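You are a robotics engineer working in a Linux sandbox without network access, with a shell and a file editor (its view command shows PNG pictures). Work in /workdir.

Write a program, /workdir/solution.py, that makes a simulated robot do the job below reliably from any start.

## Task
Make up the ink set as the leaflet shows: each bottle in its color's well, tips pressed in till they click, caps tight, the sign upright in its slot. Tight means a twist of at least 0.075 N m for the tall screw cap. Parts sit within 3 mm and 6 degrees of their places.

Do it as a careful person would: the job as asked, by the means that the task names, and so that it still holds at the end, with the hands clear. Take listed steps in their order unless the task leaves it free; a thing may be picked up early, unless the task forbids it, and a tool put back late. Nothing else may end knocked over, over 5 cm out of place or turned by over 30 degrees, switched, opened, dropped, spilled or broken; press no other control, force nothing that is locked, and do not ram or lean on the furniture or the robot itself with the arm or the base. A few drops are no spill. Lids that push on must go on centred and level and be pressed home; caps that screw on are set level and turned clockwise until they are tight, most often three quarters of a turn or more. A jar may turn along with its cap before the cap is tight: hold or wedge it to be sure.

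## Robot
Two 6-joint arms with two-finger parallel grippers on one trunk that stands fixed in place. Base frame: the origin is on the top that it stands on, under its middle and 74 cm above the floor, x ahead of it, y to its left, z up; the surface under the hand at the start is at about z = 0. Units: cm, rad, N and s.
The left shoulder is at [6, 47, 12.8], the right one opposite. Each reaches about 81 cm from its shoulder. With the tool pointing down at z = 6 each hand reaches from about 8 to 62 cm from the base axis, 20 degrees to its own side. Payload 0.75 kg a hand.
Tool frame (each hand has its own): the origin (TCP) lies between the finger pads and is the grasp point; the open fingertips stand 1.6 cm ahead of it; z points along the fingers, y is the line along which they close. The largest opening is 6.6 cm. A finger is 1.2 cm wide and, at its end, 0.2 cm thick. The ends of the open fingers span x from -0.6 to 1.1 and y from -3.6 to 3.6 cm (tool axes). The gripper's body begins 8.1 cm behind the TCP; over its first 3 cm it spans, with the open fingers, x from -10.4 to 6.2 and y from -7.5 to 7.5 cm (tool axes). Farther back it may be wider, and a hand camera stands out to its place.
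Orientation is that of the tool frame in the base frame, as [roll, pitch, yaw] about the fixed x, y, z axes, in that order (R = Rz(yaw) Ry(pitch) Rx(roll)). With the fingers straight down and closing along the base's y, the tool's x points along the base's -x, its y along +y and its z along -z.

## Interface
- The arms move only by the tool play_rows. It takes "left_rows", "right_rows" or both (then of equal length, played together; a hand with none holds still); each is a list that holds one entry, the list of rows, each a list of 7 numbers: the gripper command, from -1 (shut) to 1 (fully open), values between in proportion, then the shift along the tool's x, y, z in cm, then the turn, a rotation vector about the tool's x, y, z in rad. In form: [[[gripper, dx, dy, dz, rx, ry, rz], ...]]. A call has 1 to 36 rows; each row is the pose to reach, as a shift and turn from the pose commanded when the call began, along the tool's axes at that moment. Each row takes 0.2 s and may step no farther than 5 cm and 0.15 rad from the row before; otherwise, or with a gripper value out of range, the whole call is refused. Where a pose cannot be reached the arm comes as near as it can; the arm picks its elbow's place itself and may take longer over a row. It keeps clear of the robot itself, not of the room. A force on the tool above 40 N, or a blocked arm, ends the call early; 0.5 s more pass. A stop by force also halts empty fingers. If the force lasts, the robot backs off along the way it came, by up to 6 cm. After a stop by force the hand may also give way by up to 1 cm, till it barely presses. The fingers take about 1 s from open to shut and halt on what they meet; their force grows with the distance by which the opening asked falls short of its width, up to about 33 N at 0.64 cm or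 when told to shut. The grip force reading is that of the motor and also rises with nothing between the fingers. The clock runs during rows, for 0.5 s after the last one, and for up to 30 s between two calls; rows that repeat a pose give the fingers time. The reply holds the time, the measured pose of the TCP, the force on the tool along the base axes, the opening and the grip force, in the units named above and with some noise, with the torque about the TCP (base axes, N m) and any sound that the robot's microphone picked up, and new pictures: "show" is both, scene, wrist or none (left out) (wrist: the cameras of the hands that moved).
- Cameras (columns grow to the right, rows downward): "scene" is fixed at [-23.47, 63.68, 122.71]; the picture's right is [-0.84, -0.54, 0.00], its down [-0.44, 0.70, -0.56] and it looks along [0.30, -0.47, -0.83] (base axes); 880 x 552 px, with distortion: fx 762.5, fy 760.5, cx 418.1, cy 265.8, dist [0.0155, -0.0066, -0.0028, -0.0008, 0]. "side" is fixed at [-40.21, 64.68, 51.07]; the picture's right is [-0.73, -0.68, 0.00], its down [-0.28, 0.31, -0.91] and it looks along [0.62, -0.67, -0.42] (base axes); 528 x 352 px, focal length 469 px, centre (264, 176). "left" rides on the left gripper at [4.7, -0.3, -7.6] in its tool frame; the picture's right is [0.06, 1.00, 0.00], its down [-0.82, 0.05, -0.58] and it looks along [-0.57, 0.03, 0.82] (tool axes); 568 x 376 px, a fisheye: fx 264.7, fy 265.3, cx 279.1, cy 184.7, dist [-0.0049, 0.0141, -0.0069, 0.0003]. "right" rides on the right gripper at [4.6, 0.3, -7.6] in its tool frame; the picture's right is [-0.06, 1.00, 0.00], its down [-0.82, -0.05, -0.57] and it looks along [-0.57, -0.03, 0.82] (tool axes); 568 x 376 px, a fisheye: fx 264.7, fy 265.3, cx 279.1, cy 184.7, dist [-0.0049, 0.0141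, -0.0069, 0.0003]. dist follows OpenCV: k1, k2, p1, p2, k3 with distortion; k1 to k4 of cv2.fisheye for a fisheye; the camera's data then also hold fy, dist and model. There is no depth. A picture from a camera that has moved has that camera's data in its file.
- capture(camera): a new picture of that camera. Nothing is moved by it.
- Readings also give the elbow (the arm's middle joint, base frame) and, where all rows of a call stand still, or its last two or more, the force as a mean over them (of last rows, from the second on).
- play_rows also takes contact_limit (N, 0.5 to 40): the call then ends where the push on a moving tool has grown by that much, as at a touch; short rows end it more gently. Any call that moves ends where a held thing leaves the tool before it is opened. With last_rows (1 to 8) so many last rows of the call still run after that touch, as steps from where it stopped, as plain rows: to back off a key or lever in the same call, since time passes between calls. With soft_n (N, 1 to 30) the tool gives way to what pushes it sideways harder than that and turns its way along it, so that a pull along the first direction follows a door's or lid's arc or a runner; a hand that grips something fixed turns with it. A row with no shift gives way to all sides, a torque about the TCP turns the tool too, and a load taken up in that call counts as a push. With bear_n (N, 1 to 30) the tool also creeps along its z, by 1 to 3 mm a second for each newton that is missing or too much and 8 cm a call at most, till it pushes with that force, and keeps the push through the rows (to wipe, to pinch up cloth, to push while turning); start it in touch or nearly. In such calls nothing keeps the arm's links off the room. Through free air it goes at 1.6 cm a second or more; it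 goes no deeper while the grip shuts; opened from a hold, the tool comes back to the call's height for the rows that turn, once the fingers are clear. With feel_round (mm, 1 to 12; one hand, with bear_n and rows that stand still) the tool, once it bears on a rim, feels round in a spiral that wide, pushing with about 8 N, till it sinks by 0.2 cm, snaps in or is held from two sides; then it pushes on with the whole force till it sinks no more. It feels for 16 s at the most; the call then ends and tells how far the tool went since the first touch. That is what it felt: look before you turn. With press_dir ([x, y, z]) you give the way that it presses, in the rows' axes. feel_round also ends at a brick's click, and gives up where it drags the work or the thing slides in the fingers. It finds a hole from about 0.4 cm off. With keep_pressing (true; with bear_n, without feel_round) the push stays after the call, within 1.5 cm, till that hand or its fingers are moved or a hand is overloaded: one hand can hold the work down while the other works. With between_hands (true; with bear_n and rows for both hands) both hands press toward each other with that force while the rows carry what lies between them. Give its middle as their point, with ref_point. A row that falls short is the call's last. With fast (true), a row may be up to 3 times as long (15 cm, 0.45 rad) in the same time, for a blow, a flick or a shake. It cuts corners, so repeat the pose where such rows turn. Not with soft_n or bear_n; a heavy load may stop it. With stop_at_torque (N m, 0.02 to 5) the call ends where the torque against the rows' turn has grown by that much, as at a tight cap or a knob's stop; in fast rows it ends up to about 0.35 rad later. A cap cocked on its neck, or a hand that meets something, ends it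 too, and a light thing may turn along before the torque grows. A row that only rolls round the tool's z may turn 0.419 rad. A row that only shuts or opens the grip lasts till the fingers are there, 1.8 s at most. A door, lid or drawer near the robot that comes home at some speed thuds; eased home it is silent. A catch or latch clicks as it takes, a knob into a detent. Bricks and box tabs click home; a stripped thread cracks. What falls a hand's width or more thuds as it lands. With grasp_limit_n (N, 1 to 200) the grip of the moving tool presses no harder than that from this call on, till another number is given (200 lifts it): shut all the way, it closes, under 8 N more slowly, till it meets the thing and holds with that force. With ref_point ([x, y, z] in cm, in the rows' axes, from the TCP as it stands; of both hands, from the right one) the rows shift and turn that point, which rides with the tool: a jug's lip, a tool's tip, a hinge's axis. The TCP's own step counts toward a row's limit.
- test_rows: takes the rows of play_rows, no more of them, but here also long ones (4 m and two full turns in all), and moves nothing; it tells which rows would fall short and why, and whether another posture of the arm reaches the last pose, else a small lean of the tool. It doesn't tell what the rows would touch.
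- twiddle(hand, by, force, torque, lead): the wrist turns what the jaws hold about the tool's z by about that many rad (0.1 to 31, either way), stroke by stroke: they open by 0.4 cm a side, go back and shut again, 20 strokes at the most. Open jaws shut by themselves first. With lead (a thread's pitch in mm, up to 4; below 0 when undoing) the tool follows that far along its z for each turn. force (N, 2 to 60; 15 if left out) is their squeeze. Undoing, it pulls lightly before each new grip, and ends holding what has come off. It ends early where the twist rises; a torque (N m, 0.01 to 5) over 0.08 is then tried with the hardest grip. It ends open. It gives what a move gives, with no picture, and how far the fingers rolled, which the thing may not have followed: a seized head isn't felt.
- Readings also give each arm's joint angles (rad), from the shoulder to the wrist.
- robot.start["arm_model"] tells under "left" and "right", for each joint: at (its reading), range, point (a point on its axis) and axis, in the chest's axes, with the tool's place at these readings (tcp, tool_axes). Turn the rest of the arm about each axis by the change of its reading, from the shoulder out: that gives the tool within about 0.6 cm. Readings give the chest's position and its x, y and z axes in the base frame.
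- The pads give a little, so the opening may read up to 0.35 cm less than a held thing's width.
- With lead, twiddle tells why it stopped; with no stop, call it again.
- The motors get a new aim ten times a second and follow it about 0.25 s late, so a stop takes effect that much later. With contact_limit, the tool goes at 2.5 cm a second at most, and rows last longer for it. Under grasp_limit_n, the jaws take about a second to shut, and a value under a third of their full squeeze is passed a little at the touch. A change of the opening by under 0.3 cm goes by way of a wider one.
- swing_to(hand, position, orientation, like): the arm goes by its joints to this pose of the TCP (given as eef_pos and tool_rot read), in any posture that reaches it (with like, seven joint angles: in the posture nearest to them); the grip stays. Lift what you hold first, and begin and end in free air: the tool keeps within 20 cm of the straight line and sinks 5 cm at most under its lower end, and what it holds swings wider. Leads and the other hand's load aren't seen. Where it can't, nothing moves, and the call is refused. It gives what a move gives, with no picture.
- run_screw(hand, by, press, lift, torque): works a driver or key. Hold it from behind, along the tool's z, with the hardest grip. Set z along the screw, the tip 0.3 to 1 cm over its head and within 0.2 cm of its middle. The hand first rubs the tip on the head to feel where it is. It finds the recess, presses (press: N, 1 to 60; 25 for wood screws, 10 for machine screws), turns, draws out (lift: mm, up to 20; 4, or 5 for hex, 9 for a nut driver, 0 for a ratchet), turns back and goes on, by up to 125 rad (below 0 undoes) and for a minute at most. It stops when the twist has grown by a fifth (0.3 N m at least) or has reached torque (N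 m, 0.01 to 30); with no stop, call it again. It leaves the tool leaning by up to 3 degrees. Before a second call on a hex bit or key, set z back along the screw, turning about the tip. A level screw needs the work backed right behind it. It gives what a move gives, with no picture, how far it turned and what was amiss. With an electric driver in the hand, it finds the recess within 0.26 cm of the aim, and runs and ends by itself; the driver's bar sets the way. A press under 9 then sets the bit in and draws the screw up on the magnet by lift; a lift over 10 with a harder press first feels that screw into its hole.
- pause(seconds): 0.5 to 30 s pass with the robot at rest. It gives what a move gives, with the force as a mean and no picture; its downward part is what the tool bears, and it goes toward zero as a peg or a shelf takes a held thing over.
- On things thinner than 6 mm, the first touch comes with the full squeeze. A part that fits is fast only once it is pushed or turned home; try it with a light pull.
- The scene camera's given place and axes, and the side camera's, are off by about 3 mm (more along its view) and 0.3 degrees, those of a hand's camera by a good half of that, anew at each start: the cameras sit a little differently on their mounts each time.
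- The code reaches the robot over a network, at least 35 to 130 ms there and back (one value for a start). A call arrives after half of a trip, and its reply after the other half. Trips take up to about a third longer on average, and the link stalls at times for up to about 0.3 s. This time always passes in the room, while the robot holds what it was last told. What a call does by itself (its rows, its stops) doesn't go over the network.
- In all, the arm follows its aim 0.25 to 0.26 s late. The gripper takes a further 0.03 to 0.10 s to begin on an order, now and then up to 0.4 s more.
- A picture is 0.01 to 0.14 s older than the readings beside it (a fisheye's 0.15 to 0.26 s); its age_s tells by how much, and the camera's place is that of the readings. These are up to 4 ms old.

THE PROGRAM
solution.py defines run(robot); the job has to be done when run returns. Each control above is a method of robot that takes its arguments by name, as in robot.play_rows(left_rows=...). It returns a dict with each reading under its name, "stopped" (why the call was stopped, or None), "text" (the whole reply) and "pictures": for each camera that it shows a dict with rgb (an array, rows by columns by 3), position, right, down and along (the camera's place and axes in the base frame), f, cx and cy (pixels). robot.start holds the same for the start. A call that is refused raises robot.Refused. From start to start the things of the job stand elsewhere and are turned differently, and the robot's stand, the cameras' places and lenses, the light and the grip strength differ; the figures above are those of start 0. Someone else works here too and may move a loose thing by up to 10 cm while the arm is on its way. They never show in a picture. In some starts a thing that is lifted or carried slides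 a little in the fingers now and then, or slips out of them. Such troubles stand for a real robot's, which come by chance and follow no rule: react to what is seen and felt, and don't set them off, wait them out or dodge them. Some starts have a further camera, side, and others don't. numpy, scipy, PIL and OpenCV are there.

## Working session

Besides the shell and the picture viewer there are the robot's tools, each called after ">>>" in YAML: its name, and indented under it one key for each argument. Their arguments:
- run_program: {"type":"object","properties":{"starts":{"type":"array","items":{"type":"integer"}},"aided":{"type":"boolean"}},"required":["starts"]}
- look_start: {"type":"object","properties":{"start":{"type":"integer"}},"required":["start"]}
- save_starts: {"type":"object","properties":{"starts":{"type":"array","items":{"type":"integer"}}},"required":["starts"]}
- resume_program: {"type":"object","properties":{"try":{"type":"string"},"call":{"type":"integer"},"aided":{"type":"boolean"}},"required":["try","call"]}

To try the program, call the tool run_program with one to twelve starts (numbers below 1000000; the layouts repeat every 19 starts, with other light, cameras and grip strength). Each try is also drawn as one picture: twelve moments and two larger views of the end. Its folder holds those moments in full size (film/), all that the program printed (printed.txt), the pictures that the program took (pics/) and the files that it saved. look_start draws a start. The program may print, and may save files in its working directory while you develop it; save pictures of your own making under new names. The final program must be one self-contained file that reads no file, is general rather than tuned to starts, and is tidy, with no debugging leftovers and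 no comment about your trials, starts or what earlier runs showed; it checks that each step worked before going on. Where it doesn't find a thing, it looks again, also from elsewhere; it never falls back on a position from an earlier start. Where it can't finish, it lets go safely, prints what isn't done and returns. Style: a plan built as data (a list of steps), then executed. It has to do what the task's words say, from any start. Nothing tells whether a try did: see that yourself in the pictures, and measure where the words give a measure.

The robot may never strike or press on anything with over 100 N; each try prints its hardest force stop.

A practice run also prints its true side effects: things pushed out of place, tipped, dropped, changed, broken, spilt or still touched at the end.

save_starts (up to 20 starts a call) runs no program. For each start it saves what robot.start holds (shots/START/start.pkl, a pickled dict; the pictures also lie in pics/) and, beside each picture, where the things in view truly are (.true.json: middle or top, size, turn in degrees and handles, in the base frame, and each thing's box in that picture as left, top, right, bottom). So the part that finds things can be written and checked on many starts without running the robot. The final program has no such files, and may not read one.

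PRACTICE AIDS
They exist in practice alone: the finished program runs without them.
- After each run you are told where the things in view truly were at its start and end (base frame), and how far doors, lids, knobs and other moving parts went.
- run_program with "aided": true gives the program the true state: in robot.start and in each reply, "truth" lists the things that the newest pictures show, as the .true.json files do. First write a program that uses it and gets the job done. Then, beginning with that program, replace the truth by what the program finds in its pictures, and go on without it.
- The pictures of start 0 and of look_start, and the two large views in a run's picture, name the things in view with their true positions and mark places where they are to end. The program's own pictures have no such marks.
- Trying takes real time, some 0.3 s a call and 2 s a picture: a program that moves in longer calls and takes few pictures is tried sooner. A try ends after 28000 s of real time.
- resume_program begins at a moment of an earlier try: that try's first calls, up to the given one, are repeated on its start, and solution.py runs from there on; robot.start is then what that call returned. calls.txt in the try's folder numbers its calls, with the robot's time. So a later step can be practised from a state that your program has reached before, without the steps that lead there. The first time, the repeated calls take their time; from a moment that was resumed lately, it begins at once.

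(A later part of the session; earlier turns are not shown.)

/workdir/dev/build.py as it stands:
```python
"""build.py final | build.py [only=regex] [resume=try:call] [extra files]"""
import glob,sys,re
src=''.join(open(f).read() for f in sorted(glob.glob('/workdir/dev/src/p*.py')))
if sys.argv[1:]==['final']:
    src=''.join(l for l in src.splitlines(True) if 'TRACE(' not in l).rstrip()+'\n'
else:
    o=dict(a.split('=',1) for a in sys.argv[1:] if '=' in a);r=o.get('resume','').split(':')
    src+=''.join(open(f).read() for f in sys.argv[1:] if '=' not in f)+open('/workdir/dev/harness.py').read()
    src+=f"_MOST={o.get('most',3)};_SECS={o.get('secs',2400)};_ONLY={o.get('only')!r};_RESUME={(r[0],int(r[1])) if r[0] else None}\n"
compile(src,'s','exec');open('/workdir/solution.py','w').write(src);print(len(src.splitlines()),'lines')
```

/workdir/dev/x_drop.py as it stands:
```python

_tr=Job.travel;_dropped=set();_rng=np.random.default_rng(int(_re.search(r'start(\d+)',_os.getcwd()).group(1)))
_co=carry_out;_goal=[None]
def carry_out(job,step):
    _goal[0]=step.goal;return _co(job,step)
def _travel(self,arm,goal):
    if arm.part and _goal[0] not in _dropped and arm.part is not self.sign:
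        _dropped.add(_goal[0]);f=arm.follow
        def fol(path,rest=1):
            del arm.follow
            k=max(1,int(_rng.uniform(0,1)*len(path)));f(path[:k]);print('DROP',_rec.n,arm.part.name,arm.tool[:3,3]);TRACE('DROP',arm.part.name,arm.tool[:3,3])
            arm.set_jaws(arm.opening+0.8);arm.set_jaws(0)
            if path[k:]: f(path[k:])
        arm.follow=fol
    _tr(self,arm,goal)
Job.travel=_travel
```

>>> run_program:
  starts: [0,2,7,10,12,17]
  aided: true

```text
start 0: the program crashed; ended at 0 s after 0 calls; force stops 0; side effects: none; picture: runs/037_start0/film.png
truly, at the start (base frame, cm): square red bottle middle [6.7, 27.1, 1.4], turned -142.0 degrees; square orange bottle middle [32.2, 17.0, 4.3], turned 25.0 degrees; square yellow bottle middle [14.8, 12.3, 4.3], turned 62.0 degrees; square green bottle middle [41.6, 13.0, 4.3], turned -118.0 degrees; square blue bottle middle [32.1, 34.8, 3.1], turned 109.0 degrees; square purple bottle middle [18.7, 5.6, 4.3], turned -162.0 degrees; rainbow sign middle [43.7, 0.0, 7.5], turned -90.0 degrees; dropper tip middle [52.4, -30.7, 0.7], turned -84.0 degrees; tall screw cap middle [27.8, -35.3, 1.2], turned 179.0 degrees; dropper tip middle [38.4, -26.9, 2.8], turned 88.0 degrees; tall screw cap middle [15.2, 0.4, 3.3], turned 111.0 degrees; dropper tip middle [16.3, -13.9, 2.8], turned -81.0 degrees; tall screw cap middle [17.8, -35.1, 1.2], turned 11.0 degrees; dropper tip middle [13.7, 7.8, 2.8], turned 30.0 degrees; tall screw cap middle [43.8, -14.2, 3.3], turned -12.0 degrees; dropper tip middle [41.9, -34.3, 1.6], turned -55.0 degrees
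truly, at the end (base frame, cm): square red bottle middle [6.7, 27.1, 1.4], turned -142.0 degrees; square orange bottle middle [32.2, 17.0, 4.3], turned 25.0 degrees; square yellow bottle middle [14.8, 12.3, 4.3], turned 62.0 degrees; square green bottle middle [41.6, 13.0, 4.3], turned -118.0 degrees; square blue bottle middle [32.1, 34.8, 3.1], turned 109.0 degrees; square purple bottle middle [18.7, 5.6, 4.3], turned -162.0 degrees; rainbow sign middle [43.7, 0.0, 7.5], turned -90.0 degrees; dropper tip middle [52.4, -30.7, 0.7], turned -84.0 degrees; tall screw cap middle [27.8, -35.3, 1.2], turned 179.0 degrees; dropper tip middle [38.4, -26.9, 2.8], turned 88.0 degrees; tall screw cap middle [15.2, 0.4, 3.3], turned 111.0 degrees; dropper tip middle [16.3, -13.9, 2.8], turned -81.0 degrees; tall screw cap middle [17.8, -35.1, 1.2], turned 11.0 degrees; dropper tip middle [13.7, 7.8, 2.8], turned 30.0 degrees; tall screw cap middle [43.8, -14.2, 3.3], turned -12.0 degrees; dropper tip middle [41.9, -34.3, 1.6], turned -55.0 degrees
Traceback (most recent call last):
  File "solution.py", line 1822, in <module>
    _tr=Job.travel;_dropped=set();_rng=np.random.default_rng(int(_re.search(r'start(\d+)',_os.getcwd()).group(1)))
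                                                                 ^^^
NameError: name '_re' is not defined

start 2: the program crashed; ended at 0 s after 0 calls; force stops 0; side effects: none; picture: runs/037_start2/film.png
truly, at the start (base frame, cm): square red bottle middle [30.8, 22.0, 4.3], turned 106.0 degrees; square orange bottle middle [5.9, 26.2, 3.1], turned -32.0 degrees; square yellow bottle middle [19.4, 39.2, 3.1], turned 119.0 degrees; square green bottle middle [12.9, 31.6, 4.3], turned -64.0 degrees; square blue bottle middle [27.4, 36.1, 4.3], turned 91.0 degrees; square purple bottle middle [31.4, 40.7, 3.1], turned -156.0 degrees; rainbow sign middle [38.7, 5.0, 7.5], turned -90.0 degrees; dropper tip middle [36.4, -7.5, 2.8], turned 88.0 degrees; tall screw cap middle [19.5, -29.8, 1.2], turned -2.0 degrees; dropper tip middle [35.6, -28.2, 1.6], turned -105.0 degrees; tall screw cap middle [45.5, -19.6, 1.2], turned 80.0 degrees; dropper tip middle [4.0, -25.7, 0.8], turned 91.0 degrees; tall screw cap middle [35.1, -14.8, 3.3], turned -41.0 degrees; dropper tip middle [10.2, 5.6, 2.8], turned -17.0 degrees; tall screw cap middle [5.3, -18.8, 2.1], turned -75.0 degrees; dropper tip middle [13.1, -5.2, 2.8], turned -145.0 degrees
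truly, at the end (base frame, cm): square red bottle middle [30.8, 22.0, 4.3], turned 106.0 degrees; square orange bottle middle [5.9, 26.2, 3.1], turned -32.0 degrees; square yellow bottle middle [19.4, 39.2, 3.1], turned 119.0 degrees; square green bottle middle [12.9, 31.6, 4.3], turned -64.0 degrees; square blue bottle middle [27.4, 36.1, 4.3], turned 91.0 degrees; square purple bottle middle [31.4, 40.7, 3.1], turned -156.0 degrees; rainbow sign middle [38.7, 5.0, 7.5], turned -90.0 degrees; dropper tip middle [36.4, -7.5, 2.8], turned 88.0 degrees; tall screw cap middle [19.5, -29.8, 1.2], turned -2.0 degrees; dropper tip middle [35.6, -28.2, 1.6], turned -105.0 degrees; tall screw cap middle [45.5, -19.6, 1.2], turned 80.0 degrees; dropper tip middle [4.0, -25.7, 0.8], turned 91.0 degrees; tall screw cap middle [35.1, -14.8, 3.3], turned -41.0 degrees; dropper tip middle [10.2, 5.6, 2.8], turned -17.0 degrees; tall screw cap middle [5.3, -18.8, 2.1], turned -75.0 degrees; dropper tip middle [13.1, -5.2, 2.8], turned -145.0 degrees
Traceback (most recent call last):
  File "solution.py", line 1822, in <module>
    _tr=Job.travel;_dropped=set();_rng=np.random.default_rng(int(_re.search(r'start(\d+)',_os.getcwd()).group(1)))
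                                                                 ^^^
NameError: name '_re' is not defined

start 7: the program crashed; ended at 0 s after 0 calls; force stops 0; side effects: none; picture: runs/037_start7/film.png
truly, at the start (base frame, cm): square red bottle middle [9.8, 22.5, 4.3], turned 90.0 degrees; square orange bottle middle [13.7, -7.6, 4.3], turned 5.0 degrees; square yellow bottle middle [29.2, 18.3, 4.3], turned 46.0 degrees; square green bottle middle [11.5, 17.7, 4.3], turned 36.0 degrees; square blue bottle middle [41.6, 26.3, 4.3], turned 158.0 degrees; square purple bottle middle [10.5, 28.5, 4.3], turned 55.0 degrees; rainbow sign middle [38.7, 0.0, 7.5], turned -90.0 degrees; dropper tip middle [42.9, -27.6, 1.6], turned -166.0 degrees; tall screw cap middle [35.1, -36.6, 2.1], turned 161.0 degrees; dropper tip middle [18.7, -36.4, 1.6], turned 14.0 degrees; tall screw cap middle [15.4, -17.5, 3.3], turned -107.0 degrees; dropper tip middle [3.5, -29.1, 0.7], turned 16.0 degrees; tall screw cap middle [21.1, -30.9, 3.3], turned -175.0 degrees; dropper tip middle [9.2, -19.0, 2.8], turned 13.0 degrees; tall screw cap middle [4.3, -20.9, 2.1], turned -95.0 degrees; dropper tip middle [10.9, 5.1, 2.8], turned 10.0 degrees
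truly, at the end (base frame, cm): square red bottle middle [9.8, 22.5, 4.3], turned 90.0 degrees; square orange bottle middle [13.7, -7.6, 4.3], turned 5.0 degrees; square yellow bottle middle [29.2, 18.3, 4.3], turned 46.0 degrees; square green bottle middle [11.5, 17.7, 4.3], turned 36.0 degrees; square blue bottle middle [41.6, 26.3, 4.3], turned 158.0 degrees; square purple bottle middle [10.5, 28.5, 4.3], turned 55.0 degrees; rainbow sign middle [38.7, 0.0, 7.5], turned -90.0 degrees; dropper tip middle [42.9, -27.6, 1.6], turned -166.0 degrees; tall screw cap middle [35.1, -36.6, 2.1], turned 161.0 degrees; dropper tip middle [18.7, -36.4, 1.6], turned 14.0 degrees; tall screw cap middle [15.4, -17.5, 3.3], turned -107.0 degrees; dropper tip middle [3.5, -29.1, 0.7], turned 16.0 degrees; tall screw cap middle [21.1, -30.9, 3.3], turned -175.0 degrees; dropper tip middle [9.2, -19.0, 2.8], turned 13.0 degrees; tall screw cap middle [4.3, -20.9, 2.1], turned -95.0 degrees; dropper tip middle [10.9, 5.1, 2.8], turned 10.0 degrees
Traceback (most recent call last):
  File "solution.py", line 1822, in <module>
    _tr=Job.travel;_dropped=set();_rng=np.random.default_rng(int(_re.search(r'start(\d+)',_os.getcwd()).group(1)))
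                                                                 ^^^
NameError: name '_re' is not defined

start 10: the program crashed; ended at 0 s after 0 calls; force stops 0; side effects: none; picture: runs/037_start10/film.png
truly, at the start (base frame, cm): square red bottle middle [43.7, 40.8, 3.1], turned -115.0 degrees; square orange bottle middle [21.0, -9.6, 4.3], turned -93.0 degrees; square yellow bottle middle [33.1, 29.4, 4.3], turned 32.0 degrees; square green bottle middle [34.2, 34.6, 4.3], turned -85.0 degrees; square blue bottle middle [20.1, 19.6, 4.3], turned 116.0 degrees; square purple bottle middle [14.8, 30.1, 4.3], turned 134.0 degrees; rainbow sign middle [43.7, 5.0, 7.5], turned -90.0 degrees; dropper tip middle [8.6, 12.8, 1.6], turned 29.0 degrees; tall screw cap middle [47.9, -29.6, 1.2], turned -157.0 degrees; dropper tip middle [14.3, 7.6, 2.8], turned 51.0 degrees; tall screw cap middle [26.6, -14.3, 3.3], turned 103.0 degrees; dropper tip middle [15.2, 1.4, 2.8], turned -9.0 degrees; tall screw cap middle [50.5, -22.8, 1.2], turned -94.0 degrees; dropper tip middle [21.7, -31.3, 1.6], turned 72.0 degrees; tall screw cap middle [39.5, -23.1, 3.3], turned 86.0 degrees; dropper tip middle [45.9, -15.0, 2.8], turned 82.0 degrees
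truly, at the end (base frame, cm): square red bottle middle [43.7, 40.8, 3.1], turned -115.0 degrees; square orange bottle middle [21.0, -9.6, 4.3], turned -93.0 degrees; square yellow bottle middle [33.1, 29.4, 4.3], turned 32.0 degrees; square green bottle middle [34.2, 34.6, 4.3], turned -85.0 degrees; square blue bottle middle [20.1, 19.6, 4.3], turned 116.0 degrees; square purple bottle middle [14.8, 30.1, 4.3], turned 134.0 degrees; rainbow sign middle [43.7, 5.0, 7.5], turned -90.0 degrees; dropper tip middle [8.6, 12.8, 1.6], turned 29.0 degrees; tall screw cap middle [47.9, -29.6, 1.2], turned -157.0 degrees; dropper tip middle [14.3, 7.6, 2.8], turned 51.0 degrees; tall screw cap middle [26.6, -14.3, 3.3], turned 103.0 degrees; dropper tip middle [15.2, 1.4, 2.8], turned -9.0 degrees; tall screw cap middle [50.5, -22.8, 1.2], turned -94.0 degrees; dropper tip middle [21.7, -31.3, 1.6], turned 72.0 degrees; tall screw cap middle [39.5, -23.1, 3.3], turned 86.0 degrees; dropper tip middle [45.9, -15.0, 2.8], turned 82.0 degrees
Traceback (most recent call last):
  File "solution.py", line 1822, in <module>
    _tr=Job.travel;_dropped=set();_rng=np.random.default_rng(int(_re.search(r'start(\d+)',_os.getcwd()).group(1)))
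                                                                 ^^^
NameError: name '_re' is not defined

start 12: the program crashed; ended at 0 s after 0 calls; force stops 0; side effects: none; picture: runs/037_start12/film.png
truly, at the start (base frame, cm): square red bottle middle [25.2, 19.1, 4.3], turned -110.0 degrees; square orange bottle middle [22.6, -4.5, 4.3], turned -105.0 degrees; square yellow bottle middle [15.4, 27.1, 3.1], turned -106.0 degrees; square green bottle middle [39.8, 33.2, 4.3], turned 11.0 degrees; square blue bottle middle [32.1, 20.9, 4.3], turned -43.0 degrees; square purple bottle middle [48.5, 40.9, 3.1], turned -138.0 degrees; rainbow sign middle [48.7, 5.0, 7.5], turned -90.0 degrees; dropper tip middle [36.7, -29.0, 1.6], turned -45.0 degrees; tall screw cap middle [16.2, -26.6, 2.1], turned -33.0 degrees; dropper tip middle [32.8, -15.7, 2.8], turned 33.0 degrees; tall screw cap middle [50.0, -20.8, 3.3], turned -98.0 degrees; dropper tip middle [24.6, -29.7, 1.6], turned 46.0 degrees; tall screw cap middle [20.9, -25.3, 3.3], turned -99.0 degrees; dropper tip middle [37.9, -17.7, 2.8], turned 96.0 degrees; tall screw cap middle [31.0, -29.7, 2.1], turned -138.0 degrees; dropper tip middle [23.8, 4.3, 2.8], turned -5.0 degrees
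truly, at the end (base frame, cm): square red bottle middle [25.2, 19.1, 4.3], turned -110.0 degrees; square orange bottle middle [22.6, -4.5, 4.3], turned -105.0 degrees; square yellow bottle middle [15.4, 27.1, 3.1], turned -106.0 degrees; square green bottle middle [39.8, 33.2, 4.3], turned 11.0 degrees; square blue bottle middle [32.1, 20.9, 4.3], turned -43.0 degrees; square purple bottle middle [48.5, 40.9, 3.1], turned -138.0 degrees; rainbow sign middle [48.7, 5.0, 7.5], turned -90.0 degrees; dropper tip middle [36.7, -29.0, 1.6], turned -45.0 degrees; tall screw cap middle [16.2, -26.6, 2.1], turned -33.0 degrees; dropper tip middle [32.8, -15.7, 2.8], turned 33.0 degrees; tall screw cap middle [50.0, -20.8, 3.3], turned -98.0 degrees; dropper tip middle [24.6, -29.7, 1.6], turned 46.0 degrees; tall screw cap middle [20.9, -25.3, 3.3], turned -99.0 degrees; dropper tip middle [37.9, -17.7, 2.8], turned 96.0 degrees; tall screw cap middle [31.0, -29.7, 2.1], turned -138.0 degrees; dropper tip middle [23.8, 4.3, 2.8], turned -5.0 degrees
Traceback (most recent call last):
  File "solution.py", line 1822, in <module>
    _tr=Job.travel;_dropped=set();_rng=np.random.default_rng(int(_re.search(r'start(\d+)',_os.getcwd()).group(1)))
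                                                                 ^^^
NameError: name '_re' is not defined

start 17: the program crashed; ended at 0 s after 0 calls; force stops 0; side effects: none; picture: runs/037_start17/film.png
truly, at the start (base frame, cm): square red bottle middle [38.1, 29.2, 4.3], turned 149.0 degrees; square orange bottle middle [18.5, 27.7, 4.3], turned -153.0 degrees; square yellow bottle middle [35.7, 24.5, 4.3], turned 4.0 degrees; square green bottle middle [8.6, 16.6, 4.3], turned 129.0 degrees; square blue bottle middle [23.6, -8.4, 4.3], turned -91.0 degrees; square purple bottle middle [27.7, 41.5, 1.4], turned -176.0 degrees; rainbow sign middle [38.7, 5.0, 7.5], turned -90.0 degrees; dropper tip middle [12.7, -5.3, 2.8], turned -119.0 degrees; tall screw cap middle [23.7, 21.5, 3.3], turned -9.0 degrees; dropper tip middle [10.4, -13.2, 2.8], turned 37.0 degrees; tall screw cap middle [11.9, -19.3, 3.3], turned 10.0 degrees; dropper tip middle [6.7, -23.1, 1.6], turned -144.0 degrees; tall screw cap middle [38.0, -16.6, 3.3], turned 61.0 degrees; dropper tip middle [36.9, -7.7, 2.8], turned -55.0 degrees; tall screw cap middle [40.4, -26.4, 3.3], turned 6.0 degrees; dropper tip middle [6.3, -11.8, 1.6], turned -23.0 degrees
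truly, at the end (base frame, cm): square red bottle middle [38.1, 29.2, 4.3], turned 149.0 degrees; square orange bottle middle [18.5, 27.7, 4.3], turned -153.0 degrees; square yellow bottle middle [35.7, 24.5, 4.3], turned 4.0 degrees; square green bottle middle [8.6, 16.6, 4.3], turned 129.0 degrees; square blue bottle middle [23.6, -8.4, 4.3], turned -91.0 degrees; square purple bottle middle [27.7, 41.5, 1.4], turned -176.0 degrees; rainbow sign middle [38.7, 5.0, 7.5], turned -90.0 degrees; dropper tip middle [12.7, -5.3, 2.8], turned -119.0 degrees; tall screw cap middle [23.7, 21.5, 3.3], turned -9.0 degrees; dropper tip middle [10.4, -13.2, 2.8], turned 37.0 degrees; tall screw cap middle [11.9, -19.3, 3.3], turned 10.0 degrees; dropper tip middle [6.7, -23.1, 1.6], turned -144.0 degrees; tall screw cap middle [38.0, -16.6, 3.3], turned 61.0 degrees; dropper tip middle [36.9, -7.7, 2.8], turned -55.0 degrees; tall screw cap middle [40.4, -26.4, 3.3], turned 6.0 degrees; dropper tip middle [6.3, -11.8, 1.6], turned -23.0 degrees
Traceback (most recent call last):
  File "solution.py", line 1822, in <module>
    _tr=Job.travel;_dropped=set();_rng=np.random.default_rng(int(_re.search(r'start(\d+)',_os.getcwd()).group(1)))
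                                                                 ^^^
NameError: name '_re' is not defined
```

```bash
cd /workdir/dev; sed -i '1s/.*/import re as _re, os as _os/' x_drop.py; python build.py 'only=red|orange|blue' most=30 secs=2400 x_drop.py; mkdir -p /tmp/x_start1 && cd /tmp/x_start1 && python /workdir/solution.py && echo ok
```

```text
1922 lines
ok
```

>>> run_program:
  starts: [2,7,10,12]
  aided: true

```text
start 2: the program ran to its end; ended at 2330 s after 949 calls; force stops 0; side effects: none; picture: runs/038_start2/film.png
truly, at the start (base frame, cm): square red bottle middle [30.8, 22.0, 4.3], turned 106.0 degrees; square orange bottle middle [5.9, 26.2, 3.1], turned -32.0 degrees; square yellow bottle middle [19.4, 39.2, 3.1], turned 119.0 degrees; square green bottle middle [12.9, 31.6, 4.3], turned -64.0 degrees; square blue bottle middle [27.4, 36.1, 4.3], turned 91.0 degrees; square purple bottle middle [31.4, 40.7, 3.1], turned -156.0 degrees; rainbow sign middle [38.7, 5.0, 7.5], turned -90.0 degrees; dropper tip middle [36.4, -7.5, 2.8], turned 88.0 degrees; tall screw cap middle [19.5, -29.8, 1.2], turned -2.0 degrees; dropper tip middle [35.6, -28.2, 1.6], turned -105.0 degrees; tall screw cap middle [45.5, -19.6, 1.2], turned 80.0 degrees; dropper tip middle [4.0, -25.7, 0.8], turned 91.0 degrees; tall screw cap middle [35.1, -14.8, 3.3], turned -41.0 degrees; dropper tip middle [10.2, 5.6, 2.8], turned -17.0 degrees; tall screw cap middle [5.3, -18.8, 2.1], turned -75.0 degrees; dropper tip middle [13.1, -5.2, 2.8], turned -145.0 degrees
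truly, at the end (base frame, cm): square red bottle middle [21.0, 12.1, 6.3], turned -2.0 degrees; square orange bottle middle [21.0, 5.1, 6.3], turned 88.0 degrees; square yellow bottle middle [19.4, 39.2, 3.1], turned 119.0 degrees; square green bottle middle [12.9, 31.6, 4.3], turned -64.0 degrees; square blue bottle middle [27.8, 5.1, 6.3], turned -1.0 degrees; square purple bottle middle [31.4, 40.7, 3.1], turned -156.0 degrees; rainbow sign middle [38.5, 5.0, 7.4], turned -90.0 degrees; tall screw cap middle [19.5, -29.8, 1.2], turned -2.0 degrees; dropper tip middle [35.6, -28.2, 1.6], turned -105.0 degrees; tall screw cap middle [45.5, -19.6, 1.2], turned 80.0 degrees; dropper tip middle [21.0, 5.1, 10.3], turned -3.0 degrees; tall screw cap middle [21.0, 12.1, 10.3], turned 178.0 degrees; tall screw cap middle [21.0, 5.1, 10.3], turned 134.0 degrees; dropper tip middle [24.0, 2.4, 4.0], turned -23.0 degrees; tall screw cap middle [14.4, -31.3, 2.1], turned 153.0 degrees; dropper tip middle [24.3, -0.5, 4.8], turned -68.0 degrees
DROP 74 red bottle [ 4.96 14.59 10.73]
red bottle in its well: the red bottle has slipped
DROP 143 blue bottle [ 6.42 24.12 12.21]
blue bottle in its well: the blue bottle has slipped
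DROP 219 orange bottle [-7.61  2.85 13.16]
orange bottle in its well: the orange bottle has slipped
orange bottle in its well: the orange bottle was hemmed in
DROP 346 tip [ 1.77 17.64  9.82]
red tip clicked in: the tip has slipped
DROP 398 tip [-2.13 -5.17 13.16]
blue tip clicked in: the tip has slipped
DROP 519 tip [ 0.32 -5.42 14.38]
orange tip clicked in: the tip has slipped
DROP 604 cap [ 10.44 -14.7   11.36]
red cap tight: the cap has slipped
DROP 733 cap [ -0.12 -17.91  10.46]
blue cap tight: the cap has slipped
DROP 838 cap [-16.8  -16.4   11.32]
orange cap tight: the cap has slipped
real 2239 cpu 405 calls 949

start 7: the program ran to its end; ended at 1343 s after 497 calls; force stops 0; side effects: none; picture: runs/038_start7/film.png
truly, at the start (base frame, cm): square red bottle middle [9.8, 22.5, 4.3], turned 90.0 degrees; square orange bottle middle [13.7, -7.6, 4.3], turned 5.0 degrees; square yellow bottle middle [29.2, 18.3, 4.3], turned 46.0 degrees; square green bottle middle [11.5, 17.7, 4.3], turned 36.0 degrees; square blue bottle middle [41.6, 26.3, 4.3], turned 158.0 degrees; square purple bottle middle [10.5, 28.5, 4.3], turned 55.0 degrees; rainbow sign middle [38.7, 0.0, 7.5], turned -90.0 degrees; dropper tip middle [42.9, -27.6, 1.6], turned -166.0 degrees; tall screw cap middle [35.1, -36.6, 2.1], turned 161.0 degrees; dropper tip middle [18.7, -36.4, 1.6], turned 14.0 degrees; tall screw cap middle [15.4, -17.5, 3.3], turned -107.0 degrees; dropper tip middle [3.5, -29.1, 0.7], turned 16.0 degrees; tall screw cap middle [21.1, -30.9, 3.3], turned -175.0 degrees; dropper tip middle [9.2, -19.0, 2.8], turned 13.0 degrees; tall screw cap middle [4.3, -20.9, 2.1], turned -95.0 degrees; dropper tip middle [10.9, 5.1, 2.8], turned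 10.0 degrees
truly, at the end (base frame, cm): square red bottle middle [20.9, 6.9, 6.3], turned 0.0 degrees; square orange bottle middle [21.0, -0.1, 6.3], turned -90.0 degrees; square yellow bottle middle [29.2, 18.3, 4.3], turned 46.0 degrees; square green bottle middle [11.5, 17.7, 4.3], turned 36.0 degrees; square blue bottle middle [31.9, 3.9, 7.5], turned -180.0 degrees; square purple bottle middle [10.5, 28.5, 4.3], turned 55.0 degrees; rainbow sign middle [38.6, 0.0, 7.4], turned -90.0 degrees; dropper tip middle [42.9, -27.6, 1.6], turned -166.0 degrees; tall screw cap middle [35.1, -36.6, 2.1], turned 161.0 degrees; dropper tip middle [18.7, -36.4, 1.6], turned 14.0 degrees; tall screw cap middle [15.4, -17.5, 3.3], turned -107.0 degrees; dropper tip middle [3.5, -29.1, 0.7], turned 16.0 degrees; tall screw cap middle [21.1, -30.9, 3.3], turned -175.0 degrees; dropper tip middle [9.2, -19.0, 2.8], turned 13.0 degrees; tall screw cap middle [4.3, -20.9, 2.1], turned -95.0 degrees; dropper tip middle [20.9, 7.0, 10.3], turned 158.0 degrees
DROP 58 red bottle [-10.46  15.28  14.28]
red bottle in its well: the red bottle has slipped
DROP 138 blue bottle [ 7.54  3.77 12.75]
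blue bottle in its well: the blue bottle has slipped
blue bottle in its well: no blue bottle is to be found
blue bottle in its well: no blue bottle is to be found
Not done: blue bottle in its well
DROP 308 orange bottle [-5.35 -1.37 12.32]
orange bottle in its well: the orange bottle has slipped
DROP 432 tip [-11.81   4.94   9.76]
red tip clicked in: the tip has slipped
Traceback (most recent call last):
  File "solution.py", line 1918, in run
    carry_out(job,step) or print('Not done:',step.goal)
    ~~~~~~~~~^^^^^^^^^^
  File "solution.py", line 1825, in carry_out
    _goal[0]=step.goal;return _co(job,step)
                              ~~~^^^^^^^^^^
  File "solution.py", line 1803, in carry_out
    step.action(job, *step.arguments)
    ~~~~~~~~~~~^^^^^^^^^^^^^^^^^^^^^^
  File "solution.py", line 1678, in press_tip_in
    goal = raised(self.bottles[colour].pose, TIP_HOME)
  File "solution.py", line 63, in raised
    return shift(z=height) @ pose
           ~~~~~~~~~~~~~~~~^~~~~~
ValueError: matmul: Input operand 1 does not have enough dimensions (has 0, gufunc core with signature (n?,k),(k,m?)->(n?,m?) requires 1)

real 1435 cpu 352 calls 497

start 10: the program ran to its end; ended at 1497 s after 520 calls; force stops 0; side effects: none; picture: runs/038_start10/film.png
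truly, at the start (base frame, cm): square red bottle middle [43.7, 40.8, 3.1], turned -115.0 degrees; square orange bottle middle [21.0, -9.6, 4.3], turned -93.0 degrees; square yellow bottle middle [33.1, 29.4, 4.3], turned 32.0 degrees; square green bottle middle [34.2, 34.6, 4.3], turned -85.0 degrees; square blue bottle middle [20.1, 19.6, 4.3], turned 116.0 degrees; square purple bottle middle [14.8, 30.1, 4.3], turned 134.0 degrees; rainbow sign middle [43.7, 5.0, 7.5], turned -90.0 degrees; dropper tip middle [8.6, 12.8, 1.6], turned 29.0 degrees; tall screw cap middle [47.9, -29.6, 1.2], turned -157.0 degrees; dropper tip middle [14.3, 7.6, 2.8], turned 51.0 degrees; tall screw cap middle [26.6, -14.3, 3.3], turned 103.0 degrees; dropper tip middle [15.2, 1.4, 2.8], turned -9.0 degrees; tall screw cap middle [50.5, -22.8, 1.2], turned -94.0 degrees; dropper tip middle [21.7, -31.3, 1.6], turned 72.0 degrees; tall screw cap middle [39.5, -23.1, 3.3], turned 86.0 degrees; dropper tip middle [45.9, -15.0, 2.8], turned 82.0 degrees
truly, at the end (base frame, cm): square red bottle middle [26.0, 12.0, 6.3], turned 90.0 degrees; square orange bottle middle [28.1, 1.7, 4.6], turned -90.0 degrees; square yellow bottle middle [33.1, 29.4, 4.3], turned 32.0 degrees; square green bottle middle [34.2, 34.6, 4.3], turned -85.0 degrees; square blue bottle middle [32.8, 5.0, 6.3], turned 0.0 degrees; square purple bottle middle [14.8, 30.1, 4.3], turned 135.0 degrees; rainbow sign middle [43.6, 5.0, 7.4], turned -90.0 degrees; dropper tip middle [26.0, 12.0, 10.3], turned -21.0 degrees; tall screw cap middle [47.9, -29.6, 1.2], turned -157.0 degrees; dropper tip middle [32.8, 5.0, 10.3], turned -163.0 degrees; tall screw cap middle [26.6, -14.3, 3.3], turned 103.0 degrees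; dropper tip middle [15.2, 1.4, 2.8], turned -9.0 degrees; tall screw cap middle [50.5, -22.8, 1.2], turned -94.0 degrees; dropper tip middle [21.7, -31.3, 1.6], turned 72.0 degrees; tall screw cap middle [39.5, -23.1, 3.3], turned 86.0 degrees; dropper tip middle [45.9, -15.0, 2.8], turned 82.0 degrees
DROP 71 red bottle [-1.16  8.48 12.33]
red bottle in its well: the red bottle has slipped
DROP 124 blue bottle [-9.36 14.4  13.33]
blue bottle in its well: the blue bottle has slipped
DROP 207 orange bottle [-4.42 -3.1  12.6 ]
orange bottle in its well: the orange bottle has slipped
orange bottle in its well: no orange bottle is to be found
orange bottle in its well: no orange bottle is to be found
Not done: orange bottle in its well
DROP 371 tip [-18.18   6.64   8.75]
red tip clicked in: the tip has slipped
DROP 435 tip [-6.69 -0.44 12.05]
blue tip clicked in: the tip has slipped
Traceback (most recent call last):
  File "solution.py", line 1918, in run
    carry_out(job,step) or print('Not done:',step.goal)
    ~~~~~~~~~^^^^^^^^^^
  File "solution.py", line 1825, in carry_out
    _goal[0]=step.goal;return _co(job,step)
                              ~~~^^^^^^^^^^
  File "solution.py", line 1803, in carry_out
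    step.action(job, *step.arguments)
    ~~~~~~~~~~~^^^^^^^^^^^^^^^^^^^^^^
  File "solution.py", line 1678, in press_tip_in
    goal = raised(self.bottles[colour].pose, TIP_HOME)
  File "solution.py", line 63, in raised
    return shift(z=height) @ pose
           ~~~~~~~~~~~~~~~~^~~~~~
ValueError: matmul: Input operand 1 does not have enough dimensions (has 0, gufunc core with signature (n?,k),(k,m?)->(n?,m?) requires 1)

real 1537 cpu 385 calls 520

start 12: the program ran to its end; ended at 1153 s after 431 calls; force stops 0; side effects: none; picture: runs/038_start12/film.png
truly, at the start (base frame, cm): square red bottle middle [25.2, 19.1, 4.3], turned -110.0 degrees; square orange bottle middle [22.6, -4.5, 4.3], turned -105.0 degrees; square yellow bottle middle [15.4, 27.1, 3.1], turned -106.0 degrees; square green bottle middle [39.8, 33.2, 4.3], turned 11.0 degrees; square blue bottle middle [32.1, 20.9, 4.3], turned -43.0 degrees; square purple bottle middle [48.5, 40.9, 3.1], turned -138.0 degrees; rainbow sign middle [48.7, 5.0, 7.5], turned -90.0 degrees; dropper tip middle [36.7, -29.0, 1.6], turned -45.0 degrees; tall screw cap middle [16.2, -26.6, 2.1], turned -33.0 degrees; dropper tip middle [32.8, -15.7, 2.8], turned 33.0 degrees; tall screw cap middle [50.0, -20.8, 3.3], turned -98.0 degrees; dropper tip middle [24.6, -29.7, 1.6], turned 46.0 degrees; tall screw cap middle [20.9, -25.3, 3.3], turned -99.0 degrees; dropper tip middle [37.9, -17.7, 2.8], turned 96.0 degrees; tall screw cap middle [31.0, -29.7, 2.1], turned -138.0 degrees; dropper tip middle [23.8, 4.3, 2.8], turned -5.0 degrees
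truly, at the end (base frame, cm): square red bottle middle [31.0, 12.1, 6.3], turned 180.0 degrees; square orange bottle middle [31.0, 5.0, 6.3], turned 180.0 degrees; square yellow bottle middle [15.4, 27.1, 3.1], turned -106.0 degrees; square green bottle middle [39.8, 33.2, 4.3], turned 11.0 degrees; square blue bottle middle [41.2, 5.2, 6.0], turned -83.0 degrees; square purple bottle middle [48.5, 40.9, 3.1], turned -138.0 degrees; rainbow sign middle [48.6, 5.0, 7.4], turned -90.0 degrees; dropper tip middle [36.7, -29.0, 1.6], turned -45.0 degrees; tall screw cap middle [16.2, -26.6, 2.1], turned -33.0 degrees; dropper tip middle [32.8, -15.7, 2.8], turned 33.0 degrees; tall screw cap middle [50.0, -20.8, 3.3], turned -98.0 degrees; dropper tip middle [24.6, -29.7, 1.6], turned 46.0 degrees; tall screw cap middle [20.9, -25.3, 3.3], turned -99.0 degrees; dropper tip middle [37.9, -17.7, 2.8], turned 96.0 degrees; tall screw cap middle [31.0, -29.7, 2.1], turned -138.0 degrees; dropper tip middle [31.0, 12.1, 10.3], turned 0.0 degrees
DROP 50 red bottle [-7.66 12.52 10.83]
red bottle in its well: the red bottle has slipped
DROP 124 blue bottle [ 3.22 -0.31 15.79]
blue bottle in its well: the blue bottle has slipped
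blue bottle in its well: no blue bottle is to be found
blue bottle in its well: no blue bottle is to be found
Not done: blue bottle in its well
DROP 296 orange bottle [-9.56 -7.97 10.38]
orange bottle in its well: the orange bottle has slipped
DROP 363 tip [-9.25  0.15 10.32]
red tip clicked in: the tip has slipped
Traceback (most recent call last):
  File "solution.py", line 1918, in run
    carry_out(job,step) or print('Not done:',step.goal)
    ~~~~~~~~~^^^^^^^^^^
  File "solution.py", line 1825, in carry_out
    _goal[0]=step.goal;return _co(job,step)
                              ~~~^^^^^^^^^^
  File "solution.py", line 1803, in carry_out
    step.action(job, *step.arguments)
    ~~~~~~~~~~~^^^^^^^^^^^^^^^^^^^^^^
  File "solution.py", line 1678, in press_tip_in
    goal = raised(self.bottles[colour].pose, TIP_HOME)
  File "solution.py", line 63, in raised
    return shift(z=height) @ pose
           ~~~~~~~~~~~~~~~~^~~~~~
ValueError: matmul: Input operand 1 does not have enough dimensions (has 0, gufunc core with signature (n?,k),(k,m?)->(n?,m?) requires 1)

real 1199 cpu 283 calls 431
```

```bash
cd /workdir/dev; cat build.py; cat src/p1_geometry.py; python build.py final; awk 'length>120' ../solution.py | wc -l; awk 'length>130' ../solution.py | wc -l; wc ../solution.py; python -m pyflakes ../solution.py 2>&1 | head; which black ruff flake8
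```

```text
"""build.py final | build.py [only=regex] [resume=try:call] [extra files]"""
import glob,sys,re
src=''.join(open(f).read() for f in sorted(glob.glob('/workdir/dev/src/p*.py')))
if sys.argv[1:]==['final']:
    src=''.join(l for l in src.splitlines(True) if 'TRACE(' not in l).rstrip()+'\n'
else:
    o=dict(a.split('=',1) for a in sys.argv[1:] if '=' in a);r=o.get('resume','').split(':')
    src+=''.join(open(f).read() for f in sys.argv[1:] if '=' not in f)+open('/workdir/dev/harness.py').read()
    src+=f"_MOST={o.get('most',3)};_SECS={o.get('secs',2400)};_ONLY={o.get('only')!r};_RESUME={(r[0],int(r[1])) if r[0] else None}\n"
compile(src,'s','exec');open('/workdir/solution.py','w').write(src);print(len(src.splitlines()),'lines')
"""Make up the ink set: bottles into their wells, tips clicked in, caps tightened, sign into its slot.

All poses are 4 x 4 matrices in cm.  The world frame lies on the table under the middle of the six
wells, x toward the leaflet and z up.  A part's frame lies in the middle of its foot, z along its axis.
"""
import contextlib
import functools
import itertools
from collections import namedtuple

import cv2
import numpy as np
from scipy.spatial.transform import Rotation

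# ---------------------------------------------------------------------------------------------
# Geometry
# ---------------------------------------------------------------------------------------------

X, Y, Z = np.eye(3)


def unit(v):
    v = np.asarray(v, float)
    return v / np.maximum(np.linalg.norm(v, axis=-1, keepdims=True), 1e-12)


def shift(x=0.0, y=0.0, z=0.0):
    pose = np.eye(4)
    pose[:3, 3] = x, y, z
    return pose


def turn(vector):
    pose = np.eye(4)
    pose[:3, :3] = cv2.Rodrigues(np.asarray(vector, float))[0]
    return pose


def rotvec(pose):
    return Rotation.from_matrix(pose[:3, :3]).as_rotvec()


def inverse(pose):
    return np.linalg.inv(pose)


def apply(pose, points):
    return np.asarray(points, float) @ pose[:3, :3].T + pose[:3, 3]


def nudged(pose, twist):
    """The pose shifted by twist[:3] and turned about its own origin by twist[3:], in world axes."""
    new = turn(twist[3:]) @ pose
    new[:3, 3] = pose[:3, 3] + twist[:3]
    return new


def twist_between(old, new):
    return np.r_[new[:3, 3] - old[:3, 3], rotvec(new[:3, :3] @ old[:3, :3].T)]


def raised(pose, height):
    return shift(z=height) @ pose


def pointing_down(facing, tilt):
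    """A tool's turn: fingers down, then tilted to point toward the heading that it faces."""
    return turn(Z * facing) @ turn(Y * (np.pi - tilt))


def lean(pose):
    """Angle between a frame's z and the vertical."""
    return float(np.arccos(np.clip(pose[2, 2], -1, 1)))


def is_upright(pose):
    return pose[2, 2] > 0.9


def heading(vector):
    return float(np.arctan2(vector[1], vector[0]))


def levelled(pose):
    return shift(*pose[:2, 3]) @ turn(Z * heading(pose[:, 0]))


def wrapped(angle, period=2 * np.pi):
    return (angle + period / 2) % period - period / 2


def pose_jacobian(function, values, step=1e-5):
    """Twist of function(values) per unit of each value."""
    here = function(values)
    columns = []
    for change in np.eye(len(values)) * step:
        there = function(values + change)
        spin = there[:3, :3] @ here[:3, :3].T
        columns.append([*(there[:3, 3] - here[:3, 3]), spin[2, 1], spin[0, 2], spin[1, 0]])
    return np.array(columns).T / step


def box_corners(low, high):
    return np.array(list(itertools.product(*zip(low, high))), float)


def circle(radius, z, count=24):
    angles = np.arange(count) * 2 * np.pi / count
    return np.c_[radius * np.cos(angles), radius * np.sin(angles), np.full(count, z)]


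Solid = namedtuple("Solid", "pose half round")


def block(low, high, pose=np.eye(4)):
    return Solid(pose @ shift(*np.add(low, high) / 2), np.subtract(high, low) / 2, False)


def post(radius, bottom, top, pose=np.eye(4)):
    return block((-radius, -radius, bottom), (radius, radius, top), pose)._replace(round=True)


def rod(start, end, radius):
    along = np.subtract(end, start)
    pose = shift(*start) @ turn(Z * heading(along)) @ turn(Y * np.arccos(unit(along)[2]))
    return post(radius, 0, np.linalg.norm(along), pose)


def moved(pose, solids):
    return [solid._replace(pose=pose @ solid.pose) for solid in solids]


class Obstacles:
    """Blocks and posts that things must keep clear of and that cameras cannot see through."""

    def __init__(self, solids):
        self.frames = inverse(np.array([solid.pose for solid in solids]))
        self.half = np.array([solid.half for solid in solids])[:, :, None]
        self.round = np.array([solid.round for solid in solids])[:, None]

    def local(self, points, chosen=slice(None)):
        return self.frames[chosen, :3, :3] @ points.T + self.frames[chosen, :3, 3:]

    def distances(self, points, chosen=slice(None)):
        local, half = np.abs(self.local(points, chosen)), self.half[chosen]
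        x, y, z = np.moveaxis(local - half, 1, 0)
        x = np.where(self.round[chosen], np.sqrt(local[:, 0] ** 2 + local[:, 1] ** 2) - half[:, 0], x)
        y = np.where(self.round[chosen], -np.inf, y)
        outside = np.sqrt(sum(np.maximum(gap, 0) ** 2 for gap in (x, y, z)))
        return outside + np.minimum(np.maximum(np.maximum(x, y), z), 0)

    def clearance(self, points, enough=3.0):
        """The least distance of these points from any obstacle; more than enough counts as enough."""
        middle = points.mean(0, keepdims=True)
        near = self.distances(middle)[:, 0] < np.sqrt(((points - middle) ** 2).sum(1).max()) + enough
        return self.distances(points, near).min(initial=enough)

    def hide(self, eye, points):
        start = self.local(eye[None])
        ray = self.local(points) - start + 1e-9
        first, second = (-self.half - start) / ray, (self.half - start) / ray
        enters, leaves = np.minimum(first, second).max(1), np.maximum(first, second).min(1)
        nearest = np.clip(-(start * ray)[:, :2].sum(1) / (ray[:, :2] ** 2).sum(1), enters, np.minimum(leaves, 1))
        passes = self.round & (((start + nearest[:, None] * ray)[:, :2] ** 2).sum(1) > self.half[:, 0] ** 2)
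        return ((enters < leaves) & (enters > 0) & (enters < 1) & ~passes).any(0)


1797 lines
21
3
 1797 10555 88880 ../solution.py
python3.13: No module named pyflakeswhich: no black in (/usr/local/sbin:/usr/local/bin:/usr/sbin:/usr/bin:/sbin:/bin)
which: no ruff in (/usr/local/sbin:/usr/local/bin:/usr/sbin:/usr/bin:/sbin:/bin)
which: no flake8 in (/usr/local/sbin:/usr/local/bin:/usr/sbin:/usr/bin:/sbin:/bin)
```

```bash
cd /workdir/dev; awk 'length>120{print FILENAME": "$0}' src/*.py | grep -v TRACE | sed 's/src.//; s/_[a-z]*.py//'; cat > lint.py <<'E'
import ast,collections
s=open('/workdir/solution.py').read();t=ast.parse(s)
loads=collections.Counter()
for n in ast.walk(t):
    if isinstance(n,ast.Name) and isinstance(n.ctx,ast.Load): loads[n.id]+=1
    if isinstance(n,ast.Attribute) and isinstance(n.ctx,ast.Load): loads[n.attr]+=1
for n in ast.walk(t):
    if isinstance(n,(ast.FunctionDef,ast.ClassDef)) and not loads[n.name] and not n.name.startswith('__'): print('unused def',n.name)
    if isinstance(n,ast.Name) and isinstance(n.ctx,ast.Store) and not loads[n.id] and n.id!='_': print('unused',n.id,n.lineno)
    if isinstance(n,ast.Attribute) and isinstance(n.ctx,ast.Store) and not loads[n.attr]: print('unused attr',n.attr)
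    if isinstance(n,ast.FunctionDef):
        L={m.id for m in ast.walk(n) if isinstance(m,ast.Name) and isinstance(m.ctx,ast.Load)}
        for m in ast.walk(n):
            if isinstance(m,ast.Name) and isinstance(m.ctx,ast.Store) and m.id not in L and m.id!='_': print('unused local',n.name,m.id)
        for a in n.args.args:
            if a.arg not in L and a.arg!='self': print('unused arg',n.name,a.arg)
print('long',sum(len(l)>120 for l in s.splitlines()),'triple blank',s.count('\n\n\n\n'))
E
python lint.py; grep -h "twist False" ../runs/036_start1{08,10}/trace.txt | cut -c1-100 | head -30
```

```text
p3: FINGER_ROOT = np.array([[-3.2, 0.3, -5.6], [-4, 0.3, -7.5], [-4, 9, -9.5], [2.7, 9, -8.5], [2.75, 7, -4.2], [2.75, 3.1, -4.6]])
p4:     return np.array(list(itertools.product(*(np.arange(-reach, reach + step / 2, step) for reach in (reach_x, reach_y, 0)))))
p4:         guess = best_near(views[:3], part, raised(pose, level - floor_height(spot)), point, np.outer(ANY_TURN[:count], Z),
p5:         self.part = self.gripped = self.held = None  # what is held; its pose in the tool frame as taken, and as last seen
p5:         self.play(self.aims_for([self.q + np.linalg.solve(self.slopes(point) @ FINE_JOINTS.T, way)[:2] @ FINE_JOINTS[:2]]), rest=2)
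p5:         length = max(np.linalg.norm(twists[:, :3], axis=1).max() / step, np.linalg.norm(twists[:, 3:], axis=1).max() / 0.135)
p6:     return min((choice for choice in choices if choice and choice.cost < np.inf), key=lambda choice: choice.cost, default=None)
p7:         cells = cells[(np.ptp(around, axis=1) == 0) & (apply(inverse(self.base), np.c_[cells, around[:, 0]])[:, 0] > 12)]
p7:         clouds = [HAND_POINTS, np.vstack([points for opening in (arm.opening, max(arm.asked_opening, arm.opening * bool(arm.part)))
p7:         """Take a close picture of a point with a free hand, as nearly from this side as can be.  Gives one view or none."""
p7:                 choices.append((0.05 * np.linalg.norm(sight) + 0.03 * np.abs(q - arm.q).sum() - unit(sight) @ side, arm, q))
p7:         self.fixed = STATION + FIXTURES + WALLS + moved(self.base, MAST) + [solid for arm in self.arms for solid in arm.foot()]
p7:         """Find these like parts in the views, taking more until they show: at doubtful spots, then where little was seen."""
p7:                 cells, rough = (grid[np.linalg.norm(grid - near[:2], axis=1) < 12 + attempt ** 2 / 2] for grid in (cells, rough))
p7:                 if len(doubts) == len(missing) or Obstacles(self.solids()).clearance(middle[None]) < 0.6 * part.kind.radius:
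p8:         """See whether the held part is still there and how it sits.  Gives the shift from the tool as seen to the tool as read."""
p8:         arm.settle(correction @ mouth(), arm.held[:3, 3], 0.3 if not depth else 0.035 if arm.part is self.sign else 0.06)
p8:         """Take up the leftmost spare one of these parts that can be brought to the goal, making room for it if need be."""
p8:         gaps = {other: np.linalg.norm(other.middle - spare[0].middle) for other in self.loose_parts() if other not in spare}
p8:         """Put the sign into its slot.  It is left resting on one wall, as it would topple through the play otherwise."""
p9:             *(Step(f"{name} tip clicked in", Job.press_tip_in, (name,), f"{name} bottle in its well") for name in colours),
unused def run
unused attempts_used 855
unused attempts_used 861
long 21 triple blank 0
[404 666s]   twist False 2.793 0.0 [-0.27, -0.21, -0.05] [-1.6, 2.5, 0.0] [ 3.5   6.95 11.32] 2.3
[405 667s]   twist False 2.817 0.0 [-0.22, -0.17, -0.01] [-2.5, 3.6, 0.3] [ 3.5   6.97 11.34] 2.3
[453 748s]   twist False 2.722 0.0 [-0.24, -0.07, -0.06] [-1.5, 1.2, 0.0] [-3.41  6.95 11.35] 2.4
[454 750s]   twist False 2.767 0.0 [-0.21, -0.03, 0.0] [-0.7, 1.8, 0.0] [-3.41  6.94 11.37] 2.4
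[504 841s]   twist False 2.815 0.0 [0.13, 0.05, -0.05] [0.9, -3.4, 2.4] [ 3.49 -0.07 11.06] 2.3
[505 843s]   twist False 2.856 0.0 [0.12, 0.06, -0.02] [1.5, -2.7, 3.1] [ 3.49 -0.08 11.06] 2.3
[559 944s]   twist False 2.732 0.0 [0.17, 0.13, -0.05] [1.3, -2.7, 3.8] [-3.27  0.04 11.33] 2.3
[560 946s]   twist False 2.795 0.0 [0.21, 0.11, 0.1] [0.8, -3.5, 2.2] [-3.25  0.07 11.34] 2.3
[611 1032s]   twist False 2.731 0.0 [-0.04, -0.1, -0.04] [-1.9, -1.6, -0.5] [ 3.35 -6.97 11.21] 2.37
[612 1034s]   twist False 2.752 0.0 [-0.08, -0.1, 0.06] [-1.6, -3.2, -0.1] [ 3.36 -6.97 11.22] 2.37
[663 1117s]   twist False 2.867 0.0 [-0.25, 0.09, -0.04] [2.1, 7.3, 4.6] [-3.42 -6.89 11.2 ] 2.3
[664 1118s]   twist False 2.91 0.0 [-0.24, 0.14, -0.02] [2.2, 5.2, 3.5] [-3.42 -6.9  11.2 ] 2.3
[553 764s]   twist False 2.832 0.0 [0.1, 0.09, -0.03] [0.6, -1.4, 0.9] [ 3.39  7.01 11.34] 2.3
[554 765s]   twist False 2.862 0.0 [0.19, 0.12, 0.04] [0.6, -1.9, 0.3] [ 3.38  7.03 11.35] 2.3
[608 862s]   twist False 2.723 0.0 [0.19, 0.16, 0.0] [1.8, -2.7, 3.7] [-3.43  6.98 11.42] 2.34
[609 863s]   twist False 2.745 0.0 [0.26, 0.24, 0.11] [2.1, -4.2, 4.3] [-3.42  6.99 11.42] 2.34
[666 961s]   twist False 2.708 0.0 [-0.1, 0.01, -0.07] [-1.1, 0.2, 1.0] [ 3.35 -0.   11.27] 2.3
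[667 962s]   twist False 2.743 0.0 [-0.03, 0.05, 0.01] [1.3, -2.8, 0.5] [ 3.36 -0.02 11.31] 2.3
[723 1061s]   twist False 2.755 0.0 [-0.08, 0.09, -0.01] [-2.3, 4.3, 0.1] [-3.27  0.11 11.52] 2.3
[724 1063s]   twist False 2.78 0.0 [-0.13, 0.02, 0.07] [-2.3, 3.1, 0.7] [-3.29  0.11 11.52] 2.3
[777 1154s]   twist False 2.713 0.0 [-0.01, 0.01, -0.04] [0.6, 1.0, 1.1] [ 3.47 -6.78 11.45] 2.38
[778 1155s]   twist False 2.748 0.0 [0.03, 0.02, 0.1] [-0.8, -0.1, 0.1] [ 3.47 -6.78 11.45] 2.38
[827 1240s]   twist False 2.712 0.0 [0.0, 0.1, -0.02] [1.2, 3.1, 3.4] [-3.38 -6.81 11.22] 2.38
[828 1241s]   twist False 2.727 0.0 [-0.06, 0.15, 0.04] [1.4, 2.7, 2.8] [-3.39 -6.81 11.22] 2.38
```

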